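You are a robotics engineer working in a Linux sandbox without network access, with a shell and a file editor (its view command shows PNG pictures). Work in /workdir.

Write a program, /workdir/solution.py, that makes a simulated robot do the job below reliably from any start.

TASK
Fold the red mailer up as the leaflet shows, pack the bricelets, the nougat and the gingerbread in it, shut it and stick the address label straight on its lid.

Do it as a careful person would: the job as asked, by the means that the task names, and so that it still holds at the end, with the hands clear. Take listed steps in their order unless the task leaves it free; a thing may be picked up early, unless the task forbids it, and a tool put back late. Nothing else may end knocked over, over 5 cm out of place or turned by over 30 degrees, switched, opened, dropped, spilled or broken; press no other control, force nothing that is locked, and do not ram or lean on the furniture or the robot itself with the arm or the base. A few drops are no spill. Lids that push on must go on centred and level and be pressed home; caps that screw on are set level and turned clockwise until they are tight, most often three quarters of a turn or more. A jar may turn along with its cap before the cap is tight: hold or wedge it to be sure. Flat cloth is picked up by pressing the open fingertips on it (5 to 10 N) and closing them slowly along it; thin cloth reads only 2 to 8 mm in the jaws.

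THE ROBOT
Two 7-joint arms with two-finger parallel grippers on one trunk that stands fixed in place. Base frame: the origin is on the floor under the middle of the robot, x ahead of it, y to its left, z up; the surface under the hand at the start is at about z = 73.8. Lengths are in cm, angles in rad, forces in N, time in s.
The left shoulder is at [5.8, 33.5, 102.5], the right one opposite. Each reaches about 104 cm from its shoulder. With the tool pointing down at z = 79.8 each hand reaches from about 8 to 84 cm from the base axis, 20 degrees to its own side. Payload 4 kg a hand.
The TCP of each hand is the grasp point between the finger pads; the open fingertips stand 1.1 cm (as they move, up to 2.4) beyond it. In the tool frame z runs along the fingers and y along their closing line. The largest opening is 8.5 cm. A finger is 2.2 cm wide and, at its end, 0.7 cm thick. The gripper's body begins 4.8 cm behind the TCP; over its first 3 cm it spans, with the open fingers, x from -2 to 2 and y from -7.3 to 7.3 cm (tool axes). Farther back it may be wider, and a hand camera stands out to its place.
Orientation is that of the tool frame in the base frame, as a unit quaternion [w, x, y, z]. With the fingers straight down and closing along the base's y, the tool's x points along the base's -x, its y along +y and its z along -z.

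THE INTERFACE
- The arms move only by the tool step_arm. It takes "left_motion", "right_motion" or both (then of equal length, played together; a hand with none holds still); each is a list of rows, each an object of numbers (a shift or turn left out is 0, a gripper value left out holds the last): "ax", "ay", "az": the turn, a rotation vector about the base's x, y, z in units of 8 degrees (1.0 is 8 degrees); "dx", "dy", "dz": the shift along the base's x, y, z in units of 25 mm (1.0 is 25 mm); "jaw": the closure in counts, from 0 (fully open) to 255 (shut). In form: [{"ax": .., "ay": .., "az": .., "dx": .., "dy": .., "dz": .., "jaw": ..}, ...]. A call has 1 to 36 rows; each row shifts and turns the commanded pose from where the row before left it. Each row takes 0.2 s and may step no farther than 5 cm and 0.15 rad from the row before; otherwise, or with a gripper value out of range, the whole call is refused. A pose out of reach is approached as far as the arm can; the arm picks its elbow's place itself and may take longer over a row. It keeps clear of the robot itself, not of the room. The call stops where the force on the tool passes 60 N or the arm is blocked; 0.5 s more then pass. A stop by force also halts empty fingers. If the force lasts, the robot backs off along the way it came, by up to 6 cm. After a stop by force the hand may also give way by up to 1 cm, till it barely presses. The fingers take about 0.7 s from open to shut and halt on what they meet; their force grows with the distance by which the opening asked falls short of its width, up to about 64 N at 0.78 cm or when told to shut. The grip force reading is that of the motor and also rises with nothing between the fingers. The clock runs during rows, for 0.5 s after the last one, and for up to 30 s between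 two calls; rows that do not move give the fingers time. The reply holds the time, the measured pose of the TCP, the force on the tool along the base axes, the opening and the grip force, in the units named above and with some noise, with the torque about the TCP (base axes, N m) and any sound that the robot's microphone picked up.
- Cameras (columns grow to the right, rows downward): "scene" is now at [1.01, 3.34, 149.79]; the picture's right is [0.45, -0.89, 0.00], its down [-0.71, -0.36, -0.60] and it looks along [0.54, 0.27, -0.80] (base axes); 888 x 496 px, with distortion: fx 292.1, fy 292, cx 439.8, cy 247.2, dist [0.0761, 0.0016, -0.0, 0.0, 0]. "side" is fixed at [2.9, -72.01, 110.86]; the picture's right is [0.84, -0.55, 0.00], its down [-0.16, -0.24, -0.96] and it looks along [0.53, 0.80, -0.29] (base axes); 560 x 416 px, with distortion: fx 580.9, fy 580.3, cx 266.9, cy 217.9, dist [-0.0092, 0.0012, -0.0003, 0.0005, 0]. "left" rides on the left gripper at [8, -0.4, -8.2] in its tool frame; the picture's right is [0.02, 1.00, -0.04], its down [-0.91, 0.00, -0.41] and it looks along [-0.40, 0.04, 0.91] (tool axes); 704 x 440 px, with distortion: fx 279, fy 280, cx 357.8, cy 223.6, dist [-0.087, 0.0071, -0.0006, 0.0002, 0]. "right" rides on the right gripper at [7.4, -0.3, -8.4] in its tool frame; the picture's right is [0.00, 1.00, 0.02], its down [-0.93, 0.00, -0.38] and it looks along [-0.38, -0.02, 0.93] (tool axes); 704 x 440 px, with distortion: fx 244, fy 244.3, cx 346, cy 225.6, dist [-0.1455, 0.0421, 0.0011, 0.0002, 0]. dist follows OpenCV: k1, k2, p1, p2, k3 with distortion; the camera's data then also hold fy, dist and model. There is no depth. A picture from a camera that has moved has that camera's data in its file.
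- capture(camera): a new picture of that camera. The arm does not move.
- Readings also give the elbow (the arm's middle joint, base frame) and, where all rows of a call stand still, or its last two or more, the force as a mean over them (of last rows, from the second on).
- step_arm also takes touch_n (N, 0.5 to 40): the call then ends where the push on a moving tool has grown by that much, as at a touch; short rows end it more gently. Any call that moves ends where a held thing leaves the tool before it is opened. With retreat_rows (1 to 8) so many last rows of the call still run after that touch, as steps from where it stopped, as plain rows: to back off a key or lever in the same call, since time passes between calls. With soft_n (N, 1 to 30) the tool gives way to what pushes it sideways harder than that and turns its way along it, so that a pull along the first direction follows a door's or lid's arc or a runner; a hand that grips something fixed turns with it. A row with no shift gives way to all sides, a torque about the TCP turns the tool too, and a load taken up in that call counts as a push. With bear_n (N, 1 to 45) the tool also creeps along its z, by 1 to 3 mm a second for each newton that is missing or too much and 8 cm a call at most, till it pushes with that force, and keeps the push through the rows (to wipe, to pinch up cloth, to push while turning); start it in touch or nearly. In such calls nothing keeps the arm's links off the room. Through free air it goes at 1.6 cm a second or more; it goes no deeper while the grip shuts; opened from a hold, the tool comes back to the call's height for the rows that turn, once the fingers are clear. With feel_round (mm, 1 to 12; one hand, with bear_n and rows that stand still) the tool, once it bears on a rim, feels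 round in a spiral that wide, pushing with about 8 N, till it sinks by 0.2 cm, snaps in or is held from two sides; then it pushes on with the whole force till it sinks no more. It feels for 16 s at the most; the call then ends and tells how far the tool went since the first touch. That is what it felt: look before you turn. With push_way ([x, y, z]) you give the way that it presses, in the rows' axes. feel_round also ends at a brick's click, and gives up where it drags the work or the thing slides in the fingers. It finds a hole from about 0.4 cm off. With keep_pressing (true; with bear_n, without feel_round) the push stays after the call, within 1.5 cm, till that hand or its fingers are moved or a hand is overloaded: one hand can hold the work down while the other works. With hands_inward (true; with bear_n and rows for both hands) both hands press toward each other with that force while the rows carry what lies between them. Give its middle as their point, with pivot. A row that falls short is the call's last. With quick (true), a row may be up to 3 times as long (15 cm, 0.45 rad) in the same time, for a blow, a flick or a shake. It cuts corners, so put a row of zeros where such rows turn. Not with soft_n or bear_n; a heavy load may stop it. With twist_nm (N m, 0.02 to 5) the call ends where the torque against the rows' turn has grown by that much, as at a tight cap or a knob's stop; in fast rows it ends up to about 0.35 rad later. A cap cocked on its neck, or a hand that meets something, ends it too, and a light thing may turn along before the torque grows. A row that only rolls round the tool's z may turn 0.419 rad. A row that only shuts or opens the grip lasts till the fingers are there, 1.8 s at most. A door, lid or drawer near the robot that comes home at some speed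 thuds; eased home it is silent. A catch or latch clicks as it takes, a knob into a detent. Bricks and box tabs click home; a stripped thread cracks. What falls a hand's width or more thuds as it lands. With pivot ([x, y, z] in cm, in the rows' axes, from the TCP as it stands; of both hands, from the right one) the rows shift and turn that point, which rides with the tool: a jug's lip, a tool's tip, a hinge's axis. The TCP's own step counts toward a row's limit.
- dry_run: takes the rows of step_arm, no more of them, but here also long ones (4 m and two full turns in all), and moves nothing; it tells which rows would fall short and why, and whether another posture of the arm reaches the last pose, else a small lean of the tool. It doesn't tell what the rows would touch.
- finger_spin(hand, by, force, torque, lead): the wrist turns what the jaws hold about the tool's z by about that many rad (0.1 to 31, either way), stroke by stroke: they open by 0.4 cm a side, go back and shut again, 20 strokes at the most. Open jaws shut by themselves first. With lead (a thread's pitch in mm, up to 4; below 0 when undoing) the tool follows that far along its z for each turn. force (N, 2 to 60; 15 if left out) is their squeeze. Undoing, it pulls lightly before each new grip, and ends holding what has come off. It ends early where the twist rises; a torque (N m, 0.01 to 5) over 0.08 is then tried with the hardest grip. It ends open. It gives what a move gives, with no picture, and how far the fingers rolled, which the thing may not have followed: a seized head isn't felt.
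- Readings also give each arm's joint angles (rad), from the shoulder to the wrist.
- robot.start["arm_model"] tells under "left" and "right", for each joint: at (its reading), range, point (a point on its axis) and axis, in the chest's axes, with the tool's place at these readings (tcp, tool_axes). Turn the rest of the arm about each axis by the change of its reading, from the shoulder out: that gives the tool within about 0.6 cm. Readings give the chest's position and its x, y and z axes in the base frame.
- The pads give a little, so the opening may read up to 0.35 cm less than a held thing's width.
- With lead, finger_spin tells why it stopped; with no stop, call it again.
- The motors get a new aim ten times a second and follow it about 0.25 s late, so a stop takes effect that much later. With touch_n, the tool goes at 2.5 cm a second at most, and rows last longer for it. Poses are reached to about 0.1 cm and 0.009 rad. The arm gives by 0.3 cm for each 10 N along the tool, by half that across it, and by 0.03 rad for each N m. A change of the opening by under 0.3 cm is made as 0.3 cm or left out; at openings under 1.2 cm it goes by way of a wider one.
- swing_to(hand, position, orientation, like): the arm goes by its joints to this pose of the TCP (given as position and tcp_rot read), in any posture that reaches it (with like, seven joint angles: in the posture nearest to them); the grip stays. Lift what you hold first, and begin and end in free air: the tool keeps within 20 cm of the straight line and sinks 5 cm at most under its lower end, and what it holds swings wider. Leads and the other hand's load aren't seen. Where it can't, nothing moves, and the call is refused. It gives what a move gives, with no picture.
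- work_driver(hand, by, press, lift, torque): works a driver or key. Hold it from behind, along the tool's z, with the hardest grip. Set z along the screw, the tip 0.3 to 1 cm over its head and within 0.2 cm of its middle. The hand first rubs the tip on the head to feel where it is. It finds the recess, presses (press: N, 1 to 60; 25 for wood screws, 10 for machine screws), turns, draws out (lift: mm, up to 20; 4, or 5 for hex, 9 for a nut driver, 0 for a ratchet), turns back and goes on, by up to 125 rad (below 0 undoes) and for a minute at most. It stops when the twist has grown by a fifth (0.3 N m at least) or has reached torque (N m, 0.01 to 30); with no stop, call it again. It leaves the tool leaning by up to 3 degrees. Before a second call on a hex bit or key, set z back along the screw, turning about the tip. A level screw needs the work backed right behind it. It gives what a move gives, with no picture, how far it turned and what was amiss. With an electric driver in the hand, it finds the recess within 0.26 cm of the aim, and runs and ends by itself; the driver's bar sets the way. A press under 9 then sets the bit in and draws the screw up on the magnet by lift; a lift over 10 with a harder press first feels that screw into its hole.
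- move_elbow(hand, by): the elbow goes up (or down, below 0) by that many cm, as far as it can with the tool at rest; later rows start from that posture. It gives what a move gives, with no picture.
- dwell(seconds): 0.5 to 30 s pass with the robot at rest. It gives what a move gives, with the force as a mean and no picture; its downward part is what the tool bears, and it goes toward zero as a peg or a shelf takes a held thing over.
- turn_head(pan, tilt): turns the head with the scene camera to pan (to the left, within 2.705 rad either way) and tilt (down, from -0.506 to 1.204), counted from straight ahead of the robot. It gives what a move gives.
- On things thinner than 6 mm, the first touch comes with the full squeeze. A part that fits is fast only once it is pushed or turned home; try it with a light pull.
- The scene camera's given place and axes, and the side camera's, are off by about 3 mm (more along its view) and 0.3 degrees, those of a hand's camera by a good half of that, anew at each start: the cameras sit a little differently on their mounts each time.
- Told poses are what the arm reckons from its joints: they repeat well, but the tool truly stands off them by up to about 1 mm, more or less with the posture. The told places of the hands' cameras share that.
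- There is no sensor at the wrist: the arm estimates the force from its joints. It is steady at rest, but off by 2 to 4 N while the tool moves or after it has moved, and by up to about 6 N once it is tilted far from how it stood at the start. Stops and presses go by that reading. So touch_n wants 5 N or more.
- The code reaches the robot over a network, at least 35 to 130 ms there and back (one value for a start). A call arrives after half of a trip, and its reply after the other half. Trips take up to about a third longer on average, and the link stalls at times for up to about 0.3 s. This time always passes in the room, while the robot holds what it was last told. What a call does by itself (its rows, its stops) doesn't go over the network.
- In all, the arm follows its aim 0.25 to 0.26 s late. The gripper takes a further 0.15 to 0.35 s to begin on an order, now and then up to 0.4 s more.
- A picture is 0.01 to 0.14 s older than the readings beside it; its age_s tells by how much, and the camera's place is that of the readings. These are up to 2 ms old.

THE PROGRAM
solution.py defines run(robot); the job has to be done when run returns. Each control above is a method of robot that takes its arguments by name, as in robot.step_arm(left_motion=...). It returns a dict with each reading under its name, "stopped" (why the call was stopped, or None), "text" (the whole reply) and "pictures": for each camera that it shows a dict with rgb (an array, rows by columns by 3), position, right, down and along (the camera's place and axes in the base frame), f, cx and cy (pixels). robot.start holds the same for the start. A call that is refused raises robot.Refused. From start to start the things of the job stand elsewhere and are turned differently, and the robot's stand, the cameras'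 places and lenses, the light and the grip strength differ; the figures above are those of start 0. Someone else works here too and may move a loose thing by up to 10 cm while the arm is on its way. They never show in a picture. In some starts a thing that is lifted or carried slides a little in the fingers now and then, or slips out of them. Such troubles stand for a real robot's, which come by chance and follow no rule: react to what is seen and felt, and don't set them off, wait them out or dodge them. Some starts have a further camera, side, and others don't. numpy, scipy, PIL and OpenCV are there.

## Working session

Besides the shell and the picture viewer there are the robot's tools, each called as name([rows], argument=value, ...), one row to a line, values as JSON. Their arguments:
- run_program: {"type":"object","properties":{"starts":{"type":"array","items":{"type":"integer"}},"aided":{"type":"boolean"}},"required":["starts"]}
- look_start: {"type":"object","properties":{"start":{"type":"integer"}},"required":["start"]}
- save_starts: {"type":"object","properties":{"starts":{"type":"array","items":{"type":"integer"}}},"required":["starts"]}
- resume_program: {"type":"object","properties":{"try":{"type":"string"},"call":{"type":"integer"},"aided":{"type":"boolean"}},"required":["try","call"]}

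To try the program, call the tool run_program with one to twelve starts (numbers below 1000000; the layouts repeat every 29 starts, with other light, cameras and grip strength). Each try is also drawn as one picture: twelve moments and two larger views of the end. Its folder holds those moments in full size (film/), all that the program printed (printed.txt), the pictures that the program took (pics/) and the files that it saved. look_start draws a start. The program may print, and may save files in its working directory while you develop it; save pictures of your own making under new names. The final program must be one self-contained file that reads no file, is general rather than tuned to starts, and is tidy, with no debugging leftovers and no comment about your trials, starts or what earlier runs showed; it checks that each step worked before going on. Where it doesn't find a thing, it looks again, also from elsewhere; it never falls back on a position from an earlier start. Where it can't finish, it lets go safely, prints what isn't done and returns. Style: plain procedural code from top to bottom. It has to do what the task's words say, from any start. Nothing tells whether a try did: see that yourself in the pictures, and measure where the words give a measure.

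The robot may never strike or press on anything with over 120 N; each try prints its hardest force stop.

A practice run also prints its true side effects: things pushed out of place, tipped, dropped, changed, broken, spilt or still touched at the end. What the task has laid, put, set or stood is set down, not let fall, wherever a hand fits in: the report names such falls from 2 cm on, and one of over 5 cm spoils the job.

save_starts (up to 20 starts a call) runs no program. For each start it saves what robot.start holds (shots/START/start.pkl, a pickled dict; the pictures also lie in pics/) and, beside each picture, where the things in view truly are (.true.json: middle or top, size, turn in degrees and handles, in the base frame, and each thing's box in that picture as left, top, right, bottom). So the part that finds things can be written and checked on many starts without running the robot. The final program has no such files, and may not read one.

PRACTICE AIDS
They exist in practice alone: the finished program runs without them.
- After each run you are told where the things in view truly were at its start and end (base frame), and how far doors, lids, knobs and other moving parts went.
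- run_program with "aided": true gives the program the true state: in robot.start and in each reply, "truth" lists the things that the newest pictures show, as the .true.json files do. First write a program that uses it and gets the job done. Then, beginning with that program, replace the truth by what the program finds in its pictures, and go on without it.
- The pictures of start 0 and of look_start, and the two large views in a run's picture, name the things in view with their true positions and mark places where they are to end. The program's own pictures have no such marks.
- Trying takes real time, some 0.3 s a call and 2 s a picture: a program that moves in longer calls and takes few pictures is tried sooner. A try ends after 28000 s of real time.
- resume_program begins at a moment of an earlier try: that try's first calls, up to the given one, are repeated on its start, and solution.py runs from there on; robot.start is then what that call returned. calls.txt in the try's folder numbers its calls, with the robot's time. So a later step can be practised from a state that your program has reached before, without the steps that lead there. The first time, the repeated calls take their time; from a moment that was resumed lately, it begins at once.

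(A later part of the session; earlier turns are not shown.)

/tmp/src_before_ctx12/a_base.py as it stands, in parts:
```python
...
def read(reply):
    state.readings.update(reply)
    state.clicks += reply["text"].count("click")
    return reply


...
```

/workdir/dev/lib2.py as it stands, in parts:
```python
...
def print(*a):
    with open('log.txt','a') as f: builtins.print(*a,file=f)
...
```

```bash
cd /workdir && cat > /tmp/p.py <<'E'
import glob,numpy as np,cv2,sys
fs=sorted(glob.glob(f'runs/{sys.argv[1]}_*/log.txt')); im=np.full((330*len(fs),1200,3),255,np.uint8)
for i,f in enumerate(fs):
    L=open(f).read().split('\n'); A=np.array([[float(x) for x in l.split()[1:]] for l in L if l.startswith('EXP')]); Fm=float([l for l in L if l.startswith('FMAX')][0].split()[2])
    print(f,Fm,len(A),'cracks',A[:,8].sum(),A[:,11].sum())
    cv2.line(im,(0,330*i+320),(1200,330*i+320),(0,0,0)); cv2.line(im,(0,330*i+320-int(.31*400)),(1200,330*i+320-int(.31*400)),(200,200,200))
    for a in A:
        x=int([0.02,0.3,0.7].index(a[2])*400+a[3]*125+[0.28,0.34,0.42].index(a[4])*36+a[1]/110*28+10)
        cv2.circle(im,(x,330*i+320-int(a[10]/Fm*400)),2+2*int(a[11]),[(0,0,0),(0,160,0),(255,0,0)][int(a[0])],-1)
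cv2.imwrite('/tmp/p.png',im)
E
python3 /tmp/p.py 073
```

```text
runs/073_start126/log.txt 22.8 330 cracks 0.0 0.0
runs/073_start131/log.txt 16.3 330 cracks 0.0 0.0
runs/073_start5/log.txt 36.7 330 cracks 0.0 0.0
```

View /tmp/p.png

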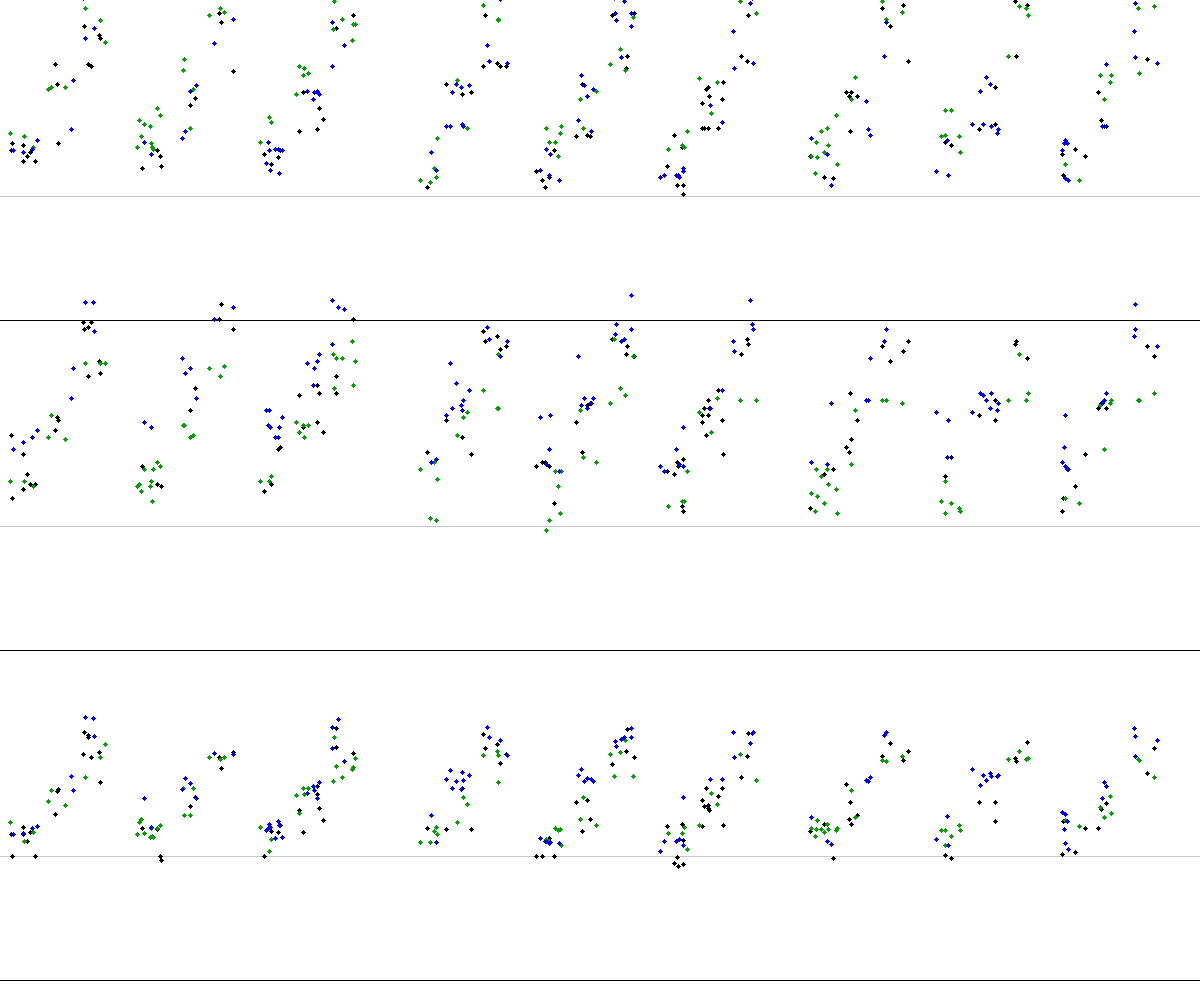

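```bash
cd /workdir && ls && ls src dev && cat dev/mk && cat src/e_cartons.py
```

```text
dev
pics
runs
shots
solution.py
src
start0
v
dev:
B
L
col.py
col2.py
ed.py
ev.py
ex
fake.py
fake2.py
fz
grips
h.py
lat.py
lg
lib0.py
lib1.py
lib2.py
lifts
lock.py
mk
mont.py
pre_label.py
pre_lid.py
rect.py
run.py
sides
sim.py
st1.py
st2.py
st3.py
summ.py
tr.py
worlds.pkl
x_exp.py
x_exp060.py
x_exp063.py
x_exp067.py
x_exp068.py
x_exp070.py
x_exp072.py
x_exp_065.py
x_label.py

src:
a_base.py
b_vision.py
c_find.py
d_prep.py
e_cartons.py
f_fold.py
g_lid.py
h_label.py
x_exp.py
y_run.py
z_dev.py
#!/usr/bin/env python3
"""dev/mk [final | TO | TRY FROM [TO]] : builds solution.py"""
import sys,glob,re,base64,zlib,pickle
a=sys.argv[1:]; s=''.join(open(f).read() for f in sorted(glob.glob('/workdir/src/[a-y]_*.py')) if not(a==['final'] and '/x_' in f))
if a!=['final']:
    st,fr,to=None,0,99
    if len(a)==1: to=int(a[0])
    elif a:
        fr=int(a[1]); to=int(a[2]) if len(a)>2 else 99; d=glob.glob(f'/workdir/runs/{a[0]}')[0]; b=open(f'{d}/state{fr}.pkl','rb').read(); st=base64.b64encode(zlib.compress(b)); print('resume',d.split('/')[-1],'call',pickle.loads(b)['n'])
    names=list(dict.fromkeys(re.findall(r'^        \("[^"]+", (\w+)',open('/workdir/src/y_run.py').read(),re.M)))
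    s+=f'\n_STATE={st!r}\n_FROM,_TO,_STEPS={fr},{to},{names}\n'+open('/workdir/src/z_dev.py').read()
open('/workdir/solution.py','w').write(s); compile(s,'solution.py','exec')
# ---------------------------------------------------------------- the cartons

GRIP_HEIGHT = 0.45


def over_carton(carton, height, opening, back=0.0):
    """The right hand with its jaws across a carton and its fingertips at that height over the table."""
    yaw = wrap(carton["yaw"], 180)
    tool = frame(-UP, (cos(yaw), sin(yaw), 0))
    tcp = vec(carton["x"], carton["y"], state.table + height + finger_length(min(carton["width"], opening)))
    return tcp - back * tool[:, 0], tool, opening


def holding():
    return grip_force(RIGHT) > 0.5


def find_again(name):
    go(RIGHT, home(RIGHT))
    state.cartons[name] = look_round(lambda view: spot_carton(name, view), name)


def distance_to_others(name):
    return distance_to([rectangle(carton)[0] for other, carton in state.cartons.items() if other != name])


def push_clear(name, distance):
    """Pushes a carton lengthwise off or away from its neighbours."""
    carton, from_mailer = state.cartons[name], distance_to(mailer(state.box))

    def room(way):
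        finger = shifted(carton, (-way * (carton["length"] / 2 + 1.8), 0, 0), length=2.2, width=2.7)
        goal = shifted(carton, (way * 9, 0, 0))
        free = distance(finger) > 0 and on_table(rectangle(goal)[0]).all() and min(from_mailer(finger), from_mailer(goal)) > 2
        return free, distance({**goal, "length": 2.2, "width": carton["width"] + 4})

    way = max(SIDES, key=room)
    first, last = [shifted(carton, (way * (u - carton["length"] / 2), 0, 0)) for u in (-1.8, 7.9)]
    go(RIGHT, over_carton(first, 8, 0), over_carton(first, 3.5, 0))
    if not go(RIGHT, over_carton(first, 0.5, 0), touch_n=8):
        go(RIGHT, over_carton(last, 0.5, 0), step=0.8)
    go(RIGHT, here(RIGHT, (0, 0, 9)))
    find_again(name)


def gauge(name, carton):
    """Nudges a carton to and fro between the jaws: its play there tells its width better than its edges do."""
    opening, offsets = carton["width"] + 0.7, []
    go(RIGHT, here(RIGHT, opening=opening))
    for way in SIDES:
        go(RIGHT, over_carton(shifted(carton, (0, 0.85 * way, 0)), GRIP_HEIGHT, opening), step=0.4)
        seen = measure_carton(name, look(RIGHT)[0], shifted(carton, (0, 0.5 * way, 0)))
        offsets.append(local(seen, pose(RIGHT)[0])[1])
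    play = np.clip(offsets[1] - offsets[0], 0.35, 0.9)
    state.widths[name] = max(gap(RIGHT) - play, state.widths.get(name, 0))
    return shifted(carton, (0, 0.85 - play / 2, 0), width=state.widths[name])


def squeeze(carton, firmer):
    """Shuts the jaws just enough to hold a soft carton, and tells the opening that keeps them so.

    It is about the one at which they halt, so that they do not drive on from there.
    """
    for opening in carton["width"] - firmer - vec(0.1, 0.2, 0.3, 0.42, 0.55):
        go(RIGHT, over_carton(carton, GRIP_HEIGHT + 0.06, opening + 0.38))
        go(RIGHT, here(RIGHT, -0.03 * UP, opening - 0.22), here(RIGHT, -0.06 * UP, opening))
        wait(0.5)
        if grip_force(RIGHT) > 1.2:
            break
    return opening


def pick(name):
    """Takes a carton gently by its long sides and lifts it a little."""
    slips = 0
    for _ in range(8):
        carton = state.cartons[name]
        go(RIGHT, over_carton(carton, 11, OPEN, 6))
        seen = spot_carton(name, look(RIGHT)[0])
        if seen["fit"] < 0.6:
            find_again(name)
            continue
        state.cartons[name] = seen
        if apart(seen, carton) > 2:
            continue
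        opening, distance = seen["width"] + 1.4, distance_to_others(name)
        if distance({**seen, "length": 2.2, "width": opening + 2}) == 0:
            push_clear(name, distance)
            continue
        go(RIGHT, over_carton(seen, 3.5, opening))
        again = measure_carton(name, look(RIGHT)[0], seen)
        if again["fit"] > 0.4 and apart(again, seen) < 0.7 and not go(RIGHT, over_carton(seen, GRIP_HEIGHT, opening), touch_n=8):
            seen = gauge(name, seen)
            go(RIGHT, over_carton(seen, 3, squeeze(seen, 0.04 * slips)), step=1.5)
            if holding():
                return seen
            slips += 1
        go(RIGHT, here(RIGHT, opening=opening))
        go(RIGHT, here(RIGHT, (0, 0, 9)))
    raise Trouble(f"the {name} could not be picked up")


def set_aside(name, spot):
    spot = {**spot, "width": pick(name)["width"]}
    grip = state.aim[RIGHT][2]
    go(RIGHT, over_carton(spot, 3, grip), step=2.5)
    if holding():
        go(RIGHT, over_carton(spot, 0.5, grip), touch_n=10)
    go(RIGHT, here(RIGHT, opening=spot["width"] + 1.4))
    go(RIGHT, here(RIGHT, (0, 0, 6)))
    find_again(name)


def pile(layers):
    return CARD + 1.65 * layers


def lay_in(width, layer):
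    """Carries the held carton over the side wall and sets it down in the box, whose walls the knuckles only just pass."""
    tool, steep, grip = down(-90, 0, -0.08), down(-90, 0, -0.25), state.aim[RIGHT][2]
    v, height = ((0.75, 2.15), (0.35, 2.7), (0.1, 4.3))[layer]
    entry = vec(0, 1.45, height + 1.65)
    for waypoint in (at((18, -2, 9.5), tool, grip), at((0, -2, 9.5), tool, grip), at((0, 1.2, 6.5), steep, grip)):
        if holding():
            go(RIGHT, waypoint)
    laid = holding()
    if laid:
        for shift in (0, 0.4, -0.4):
            touched = go(RIGHT, at(entry + shift * Y, steep, grip), at((0, v + shift, height), tool, grip), touch_n=12)
            if not touched or fingertips(RIGHT)[2] < height + 0.6 or shift < 0:
                break
            go(RIGHT, at((0, 1.2, 6.5), steep, grip))
        go(RIGHT, here(RIGHT, opening=width + 0.35))
        go(RIGHT, here(RIGHT, (0, 0, max(0, pile(layer + 1) + 0.7 - fingertips(RIGHT)[2]))), step=0.5)
    go(RIGHT, here(RIGHT, opening=2.5))
    if fingertips(RIGHT)[0] < 9:
        go(RIGHT, at((0, 0, 6.5), tool, 2.5), at((0, -2, 12), tool, 2.5), step=2)
    go(RIGHT, at((6, -2, 12), tool, OPEN))
    return laid


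def inside(name, top):
    """Whether the right hand's camera sees a carton's colour in the box."""
    view = look(RIGHT)[0]
    colour = COLOURS[name](view) + 0.5 if name in COLOURS else -red(view)
    grid = np.stack(np.meshgrid(span(-7, 7, 0.25), span(-4, 4, 0.25), [top]), -1)
    return (seen_at(view, colour, placed(state.box, grid)) > 0).mean() > 0.04


def pack(name):
    """Lays a carton on the pile in the middle of the box, where the wings and the tuck pass it."""
    layer = len(CARTONS) - len(state.cartons)
    for _ in range(5):
        width = pick(name)["width"]
        u, v, _ = fingertips(RIGHT)
        go(RIGHT, here(RIGHT, (max(0, 29 - u) * (v > 0), 0, 0)), at((27, -2, 3.5), down(-90), state.aim[RIGHT][2]))
        locate(OPEN_BOX)
        packed = lay_in(width, layer) or inside(name, pile(layer + 1))
        go(RIGHT, here(RIGHT, (20, 0, 0)))
        if not packed:
            find_again(name)
        if packed or apart(state.cartons[name], state.box) < 7:
            del state.cartons[name]
            return
    raise Trouble(f"the {name} kept slipping")
```

```bash
cd /workdir; cat src/x_exp.py
```

```text
def make_room():
    import random
    work_at(state.box); rnd = random.Random(7)
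    def now(): return f"{gap(RIGHT):.2f} {grip_force(RIGHT):.1f} " + ('1' if 'crack' in state.readings['text'] else '0')
    go(RIGHT, here(RIGHT, opening=0)); wait(0.5); _log('FMAX', now())
    for name in CARTONS:
        try: s = pick(name)
        except Trouble: continue
        W = _D['T'][name]['size'][1]
        go(RIGHT, over_carton(s, 0.45, state.aim[RIGHT][2])); y = 0
        def wp(g, h=0.5): return (*over_carton(shifted(s, (0, y, 0)), h, 8)[:2], g)
        for k in range(110):
            c, mode, D = rnd.choice([0.02, 0.3, 0.7]), rnd.choice([0, 1, 2]), rnd.choice([0.28, 0.34, 0.42])
            c0 = c if c > 0.1 else 0.34
            go(RIGHT, wp(W + c0, 0.52))
            if mode:
                y += (-1 if y > 0 else 1) * (c0 / 4 if mode == 1 else c0 / 2 + 0.2); go(RIGHT, wp(W + c0))
            if c < 0.1: go(RIGHT, wp(W + c, 0.48))
            pre = now()
            go(RIGHT, wp(W - D, 0.45))
            _log('EXP', 'bng'.index(name[0]), k, c, mode, D, W, pre, now())
        go(RIGHT, here(RIGHT, opening=W + 1.2)); go(RIGHT, here(RIGHT, (0, 0, 9)))
def holding(): return True
```

```bash
cd /workdir && mv src/x_exp.py dev/x_exp073.py; cat dev/lg dev/lifts dev/ex dev/grips; cat src/a_base.py
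```

```text
#!/bin/bash
# dev/lg RUN START STEP [pattern] : log of that step (ALL=1: from that step on)
f=$(ls -d /workdir/runs/*$1_start$2)/log.txt
if [ -n "$ALL" ]; then e='$'; else e="/^STEP $(($3+1)) /"; fi
sed -n "/^STEP $3 /,${e}p" $f | grep -v '^  \|^$\|Traceback\|let_go' | grep -E "${4:-.}" | sed -E 's/\[[-0-9., ]{40,}\]//g; s/ t0 / /; s/-0([ )])/0\1/g' | cut -c1-${W:-165}
#!/usr/bin/env python3
import sys,re,glob
for a in sys.argv[1:]:
  for f in sorted(glob.glob(f'/workdir/runs/{a}_*/log.txt')):
    out=[];name=''
    for l in open(f):
        m=re.match(r'=([bng])[a-z]+ .*\[[0-9.]+, ([0-9.]+),',l)
        if m and not l.startswith('=box'): name=m[1]+m[2]
        m=re.match(r'#\d+ (\w+):(\d+) .*R\([^)]*\) g(\S+)',l)
        if m and m[1]=='gauge' and (not out or out[-1][1:]): out.append([name])
        if m and out and (m[1]=='squeeze' or prev=='squeeze' or (m[1]=='pack' and prev=='pick')): out[-1].append(m[3])
        if 'crack' in l: out[-1].append('CRACK')
        if m: prev=m[1]
    print(f.split('start')[1][:-8],' | '.join(' '.join([o[0]]+o[2:]) for o in out))
#!/usr/bin/env python3
import glob,re,sys,collections,numpy as np
for f in sorted(glob.glob(f'/workdir/runs/{sys.argv[1]}_*/log.txt')):
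    L=open(f).read().split('\n'); print(f.split('start')[1][:-8],*[l for l in L if l.startswith('FMAX')])
    for l in L:
        if l.startswith('FIRST'):
            p=l.split(); E=[x.split() for x in L if x.startswith('EXP '+p[1][0])]; T=collections.defaultdict(list)
            for e in E: T[e[3]].append([float(x) for x in e[-1].strip('C').split('/')])
            print('  ',p[1][0],*p[2:],'|',*[(lambda a,h:f"{D}:{np.median(a[h,0]) if h.any() else 0:.2f}/{np.median(a[h,1]) if h.any() else 0:.0f}^{a[:,1].max():.0f}"+(f"r{(~h).sum()}" if (~h).any() else ''))(np.array(v),np.array(v)[:,1]>1) for D,v in T.items()],'| last',*E[-1][2:])
#!/usr/bin/env python3
import sys,re,glob
for f in sorted(glob.glob(f'/workdir/runs/{sys.argv[1]}_*/log.txt')):
    print(f.split('start')[1][:-8],end=':'); last=None
    for l in open(f):
        if l[:4] in('=bri','=nou','=gin'):
            m=re.search(r'\[\S+ (\S+),',l); last=l[1]+(m[1] if m else '')
        elif ' squeeze:' in l:
            if last: print(' |',last,end=' '); last=None
            print(re.search(r'g(\S+/\S+)',l)[1].replace('/0.0','').replace('/0.1',''),end=' ')
        elif 'heard' in l and 'click' not in l: print('<'+l[6:].strip()+'>',end=' ')
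        elif 'peel_label' in l and 0<float(re.search(r' g(\S+)/',l)[1])+.01<0.5: print('L'+re.search(r' g(\S+/\S+)',l)[1],end=' ')
    print()
"""Folds the red mailer, packs three cartons into it, shuts it and labels it.

Lengths are in cm and angles in degrees. Most motions are written in the frame of the thing in
work: u to its right, v away from the robot, z up. A side is -1 for left and 1 for right, and names
the hand on that side as well. A waypoint is (TCP position, tool axes, jaw opening) in the base frame.
"""
import re
from contextlib import suppress
from types import SimpleNamespace

import cv2
import numpy as np
from scipy.ndimage import gaussian_filter1d, map_coordinates
from scipy.spatial.transform import Rotation

X, Y, UP = np.eye(3)
LEFT, RIGHT = SIDES = (-1, 1)
HAND = {LEFT: "left", RIGHT: "right"}
OPEN = 8.5
CARD = 0.19
HAND_DOWN = [-0.6, 0.55, -1.25, 1.45, 0.5, 1.5, 2.5]
HAND_LEVEL = [-1.2, 1.3, -0.2, 1.7, -0.9, 1.5, -1.8]

state = SimpleNamespace()


class Trouble(Exception):
    """A step did not work."""


# ---------------------------------------------------------------- geometry

def vec(*values):
    return np.array(values, float)


def unit(v):
    return np.asarray(v, float) / np.linalg.norm(v, axis=-1, keepdims=True)


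def sin(angle):
    return np.sin(np.radians(angle))


def cos(angle):
    return np.cos(np.radians(angle))


def bearing(v):
    return np.degrees(np.arctan2(v[1], v[0]))


def wrap(angle, period=360):
    return (angle + period / 2) % period - period / 2


def span(first, last, step):
    return np.linspace(first, last, int(np.ceil(abs(last - first) / step)) + 1)


def turn(axis, angle):
    return cv2.Rodrigues(unit(axis) * np.radians(angle))[0]


def frame(z, x):
    z = unit(z)
    x = unit(vec(*x) - z * (z @ x))
    return np.stack([x, np.cross(z, x), z], 1)


def down(camera, lean_u=0.0, lean_v=0.0):
    """Tool axes pointing down, the camera at that angle from +v toward +u, the wrist leaning by these slopes."""
    return frame((-lean_u, -lean_v, -1), (sin(camera), cos(camera), 0))


def finger_length(opening):
    """How far the fingertips stand beyond the TCP."""
    return np.sqrt(5.75 ** 2 - (opening / 2 - 0.57) ** 2) - 3.3


def work_at(place):
    """Makes a thing's place the frame of the motions that follow."""
    state.origin = vec(place["x"], place["y"], place["z"])
    state.axes = turn(UP, place["yaw"])


def at(point, tool, opening=0.0, finger=0):
    """The waypoint that puts the fingertips at a point; with finger +-1, the inner edge of that fingertip."""
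    tcp = vec(*point) - tool[:, 2] * finger_length(opening) - finger * tool[:, 1] * opening / 2
    return state.origin + state.axes @ tcp, state.axes @ tool, opening


# ---------------------------------------------------------------- motion

def read(reply):
    state.readings.update(reply)
    state.clicks += reply["text"].count("click")
    return reply


def pose(side):
    w, x, y, z = state.readings[HAND[side] + "_tcp_rot"]
    return vec(*state.readings[HAND[side] + "_position"]), Rotation.from_quat([x, y, z, w]).as_matrix()


def gap(side):
    return state.readings[HAND[side] + "_finger_gap"]


def grip_force(side):
    return state.readings[HAND[side] + "_grip_force"]


def force(side):
    return vec(*state.readings[HAND[side] + "_contact_force"])


def shoulder(side):
    return vec(*state.readings["chest position"]) + vec(5.8, -side * 33.5, 0)


def to_wrist(side, waypoint):
    return waypoint[0] - 31 * waypoint[1][:, 2] - shoulder(side)


def leeway(side, waypoint):
    """How far the wrist stays within the arm's reach."""
    return 23.25 - abs(np.linalg.norm(to_wrist(side, waypoint)) - 48.75)


def within_reach(side, waypoint):
    """The waypoint with the tool leaning about its fingertips as little as the arm needs to get there."""
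    for _ in range(40):
        if leeway(side, waypoint) > 0:
            break
        (tcp, tool, opening), wrist = waypoint, to_wrist(side, waypoint)
        leaning = turn(np.cross(tool[:, 2], wrist), 0.5 if np.linalg.norm(wrist) > 50 else -0.5) @ tool
        waypoint = tcp + (tool - leaning)[:, 2] * finger_length(opening), leaning, opening
    return waypoint


def fingertips(side):
    tcp, tool = pose(side)
    return state.axes.T @ (tcp + tool[:, 2] * finger_length(gap(side)) - state.origin)


def here(side, shift=(0, 0, 0), opening=None):
    tcp, tool, asked = state.aim[side]
    return tcp + state.axes @ vec(*shift), tool, asked if opening is None else opening


def wait(seconds):
    read(state.robot.dwell(seconds=seconds))


def turn_between(a, b):
    return Rotation.from_matrix(b[1] @ a[1].T).as_rotvec()


def blend(side, a, b, part):
    """A waypoint between two others; the wrist rolls the way round that its joint range allows."""
    leans, rolls = [], []
    for _, tool, _ in (a, b):
        across = np.cross(-UP, tool[:, 2])
        size = np.linalg.norm(across)
        leans.append(across / max(size, 1e-9) * np.arctan2(size, -tool[2, 2]))
        roll = bearing(cv2.Rodrigues(-leans[-1])[0] @ tool[:, 0])
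        rolls.append(wrap(roll - 45 * side) + 45 * side)
    roll = rolls[0] + (rolls[1] - rolls[0]) * part
    lean = cv2.Rodrigues(leans[0] + (leans[1] - leans[0]) * part)[0]
    return a[0] + (b[0] - a[0]) * part, lean @ frame(-UP, (cos(roll), sin(roll), 0)), a[2] + (b[2] - a[2]) * part


def row(a, b):
    values = [*(b[0] - a[0]) / 2.5, *np.degrees(turn_between(a, b)) / 8, np.clip(255 * (1 - b[2] / OPEN), 0, 255)]
    return dict(zip(("dx", "dy", "dz", "ax", "ay", "az", "jaw"), map(float, values)))


def subdivide(paths, step, turn_step):
    """Each hand's way in rows, and the row in which each waypoint is reached."""
    ways, ends = {side: [state.aim[side]] for side in paths}, []
    for goals in zip(*[[within_reach(side, goal) for goal in path] for side, path in paths.items()]):
        count = 1
        for side, goal in zip(paths, goals):
            last = ways[side][-1]
            rates = [turn_between(blend(side, last, goal, f), blend(side, last, goal, f + 0.1)) for f in (0, 0.45, 0.9)]
            count = max(count, np.linalg.norm(goal[0] - last[0]) / step,
                        10 * np.linalg.norm(rates, axis=1).max() / turn_step)
        for side, goal in zip(paths, goals):
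            last = ways[side][-1]
            ways[side] += [blend(side, last, goal, f) for f in span(0, 1, 1 / count)[1:]]
        ends.append(len(ways[side]) - 1)
    return ways, ends


def move(paths, step=4.0, turn_step=0.13, **options):
    """Leads one or both hands through their waypoints. Tells whether a touch ended it."""
    ways, ends = subdivide(paths, step, turn_step)
    done = 0
    while done < max(ends, default=0):
        count = min(36, ends[-1] - done)
        rows = {}
        for side, way in ways.items():
            points = [state.aim[side]] + way[done + 1:done + 1 + count]
            rows[HAND[side] + "_motion"] = [row(a, b) for a, b in zip(points, points[1:])]
        reply = read(state.robot.step_arm(**rows, **options))
        stop, short = reply["stopped"] or "", reply["text"].partition("out of reach")[2]
        last_row = re.search(r"row (\d+)", stop + short)
        done += np.clip(int(last_row[1]), 1, count) if last_row else count
        for side, way in ways.items():
            tcp, tool, opening = way[done]
            if stop or short:
                tcp, tool = pose(side)
            elif np.linalg.norm(force(side)) < 4:
                tcp = (tcp + pose(side)[0]) / 2
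            state.aim[side] = tcp, tool, opening
        if stop and "left the tool" not in stop:
            if "touch_n" in options:
                return True
            raise Trouble("the arm was " + stop)
        if short:
            missed = np.searchsorted(ends, done)
            if any(np.linalg.norm(way[ends[missed]][0] - pose(side)[0]) > 3 for side, way in ways.items()):
                raise Trouble("a pose is out of reach")
            return move({side: path[missed + 1:] for side, path in paths.items()}, step, turn_step, **options)
    return False


def go(side, *way, **options):
    return move({side: way}, **options)


def press(side, newtons):
    """Lowers a hand that is about to touch until it bears with that force."""
    for _ in range(10):
        missing = newtons - force(side)[2]
        if missing < 3:
            return
        go(side, here(side, (0, 0, -missing / 30)), step=0.5)
    raise Trouble("the hand finds nothing to press on")


def swing(side, waypoint, posture):
    """Goes to a waypoint by the joints, in about that posture; if need be by way of another one."""
    x, y, z, w = map(float, Rotation.from_matrix(waypoint[1]).as_quat())
    goal = {"hand": HAND[side], "position": waypoint[0].tolist(), "orientation": [w, x, y, z]}
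    for options in ({"like": posture}, {}, {"like": posture}):
        with suppress(state.robot.Refused):
            read(state.robot.swing_to(**goal, **options))
            if options:
                break
    state.aim[side] = (*pose(side), state.aim[side][2])
    if np.linalg.norm(pose(side)[0] - waypoint[0]) > 1:
        raise Trouble(f"the {HAND[side]} arm finds no way")


def shift_elbow(side, upward):
    read(state.robot.move_elbow(hand=HAND[side], by=upward))


def home(side):
    """Where a hand hides nothing on the table from the head's camera."""
    return vec(50, -side * 30, state.table + 32), frame(-UP, -X), OPEN


def swing_home(side):
    swing(side, home(side), HAND_DOWN)
```

```bash
cd /workdir && ls runs | tail -40; for s in 116 118; do d=$(ls -d runs/071*start$s); grep -n -B8 -A3 -m1 crack $d/log.txt | cut -c1-230; done
```

```text
067_start46
067_start68
067_start70
067_start87
067_start93
067_start96
068_start36
068_start46
068_start9
068_start93
069_start16
069_start46
069_start71
069_start72
069_start73
069_start76
069_start93
069_start96
070_start73
071_start116
071_start117
071_start118
071_start119
071_start120
071_start121
071_start123
071_start124
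071_start126
071_start127
071_start128
071_start131
072_start0
072_start116
072_start117
072_start118
072_start16
072_start46
073_start126
073_start131
073_start5
264-#268 pick:908 R(32.2 -11.0 0.8) g5.40/0.1 F(1 1 1) | (0.1 0.4 0.1) 0 t0 lwt=88 rbe=90 rfe=90 riw=91 row=90 rwt=88
265-#269 gauge:865 R(32.2 -11.0 0.7) g4.72/0.1 F(1 1 1) | (0.1 0.4 0.1) 0 t0 lwt=88 rbe=90 rfe=90 riw=91 row=90 rwt=88
266-#270 gauge:867 R(33.0 -10.9 0.5) g4.72/0.1 F(0 -0 -1) | (0.1 0.4 0.1) 0 t0 lwt=88 rbe=90 rfe=90 riw=91 row=90 rwt=88
267-=nougat x=42.56 y=-27.98 z=75.36 length=11.1 width=3.83 yaw=0.0 fit=0.95 | err (0.2 -0.1 0.8) 0.0 [11.0, 3.8, 1.6] t0
268-#272 gauge:867 R(31.3 -10.9 0.6) g4.67/0.1 F(1 -1 -1) | (0.1 0.4 0.1) 0 t0 lwt=88 rbe=90 rfe=90 riw=91 row=90 rwt=88
269-=nougat x=42.48 y=-27.22 z=75.36 length=11.2 width=3.83 yaw=0.8 fit=1.00 | err (0.1 -0.1 0.8) 0.8 [11.0, 3.8, 1.6] t0
270-#274 squeeze:881 R(31.7 -10.9 0.5) g4.21/0.0 F(1 -1 1) | (0.1 0.4 0.1) 0 t0 lwt=88 rbe=90 rfe=90 riw=91 row=90 rwt=88
271-#275 squeeze:882 R(31.8 -10.9 0.4) g3.81/0.1 F(1 -1 -1) | (0.1 0.4 0.1) 0 t0 lwt=88 rbe=90 rfe=90 riw=91 row=90 rwt=88
272:!TEXT heard: crack
273-#276 squeeze:883 L(-25.1 -1.4 30.9) g8.53/0.0 F(0 -0 0) R(31.8 -10.9 0.4) g3.81/0.0 F(1 -0 -1) | (0.1 0.4 0.1) 0 t0 lwt=88 rbe=90 rfe=90 riw=91 row=90 rwt=88
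274-#277 squeeze:881 R(31.8 -10.9 0.5) g4.08/0.1 F(1 -1 -1) | (0.1 0.4 0.1) 0 t0 lwt=88 rbe=90 rfe=90 riw=91 row=90 rwt=88
275-#278 squeeze:882 R(31.8 -10.9 0.4) g3.81/0.0 F(0 -1 -0) | (0.1 0.4 0.1) 0 t0 lwt=88 rbe=90 rfe=90 riw=91 row=90 rwt=88
47-#50 pick:908 R(21.5 19.2 0.4) g5.53/0.0 F(0 1 2) | (-0.5 0.6 -0.2) -0 t0 
48-#51 gauge:865 R(21.5 19.2 0.3) g4.80/0.0 F(0 1 2) | (-0.5 0.6 -0.2) -0 t0 
49-#52 gauge:867 R(21.1 20.0 0.3) g4.80/0.0 F(1 4 1) | (-0.5 0.6 -0.2) -0 t0 
50-=nougat x=60.15 y=-35.70 z=76.53 length=11.5 width=3.98 yaw=103.1 fit=1.00 | err (-0.0 0.0 0.8) 0.1 [11.1, 3.9, 1.6] t0
51-#54 gauge:867 R(21.9 18.5 0.3) g4.80/0.1 F(-0 2 -0) | (-0.5 0.6 -0.2) -0 t0 
52-=nougat x=59.40 y=-35.86 z=76.53 length=11.4 width=3.98 yaw=103.5 fit=0.95 | err (-0.0 -0.1 0.8) 0.5 [11.1, 3.9, 1.6] t0
53-#56 squeeze:881 R(21.7 18.8 0.3) g4.20/0.1 F(1 1 0) | (-0.5 0.6 -0.2) -0 t0 
54-#57 squeeze:882 R(21.7 18.9 0.2) g3.83/0.0 F(2 1 1) | (-0.5 0.6 -0.2) -0 t0 
55:!TEXT heard: crack
56-#58 squeeze:883 L(-37.4 -11.3 29.5) g8.52/0.0 F(1 -0 -1) R(21.7 18.9 0.2) g3.83/0.1 F(2 1 1) | (-0.5 0.6 -0.2) -0 t0 
57-#59 squeeze:881 R(21.7 18.9 0.3) g4.16/0.1 F(2 1 1) | (-0.5 0.6 -0.2) -0 t0 
58-#60 squeeze:882 R(21.7 18.9 0.2) g3.72/0.0 F(2 1 1) | (-0.5 0.6 -0.2) -0 t0 
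```

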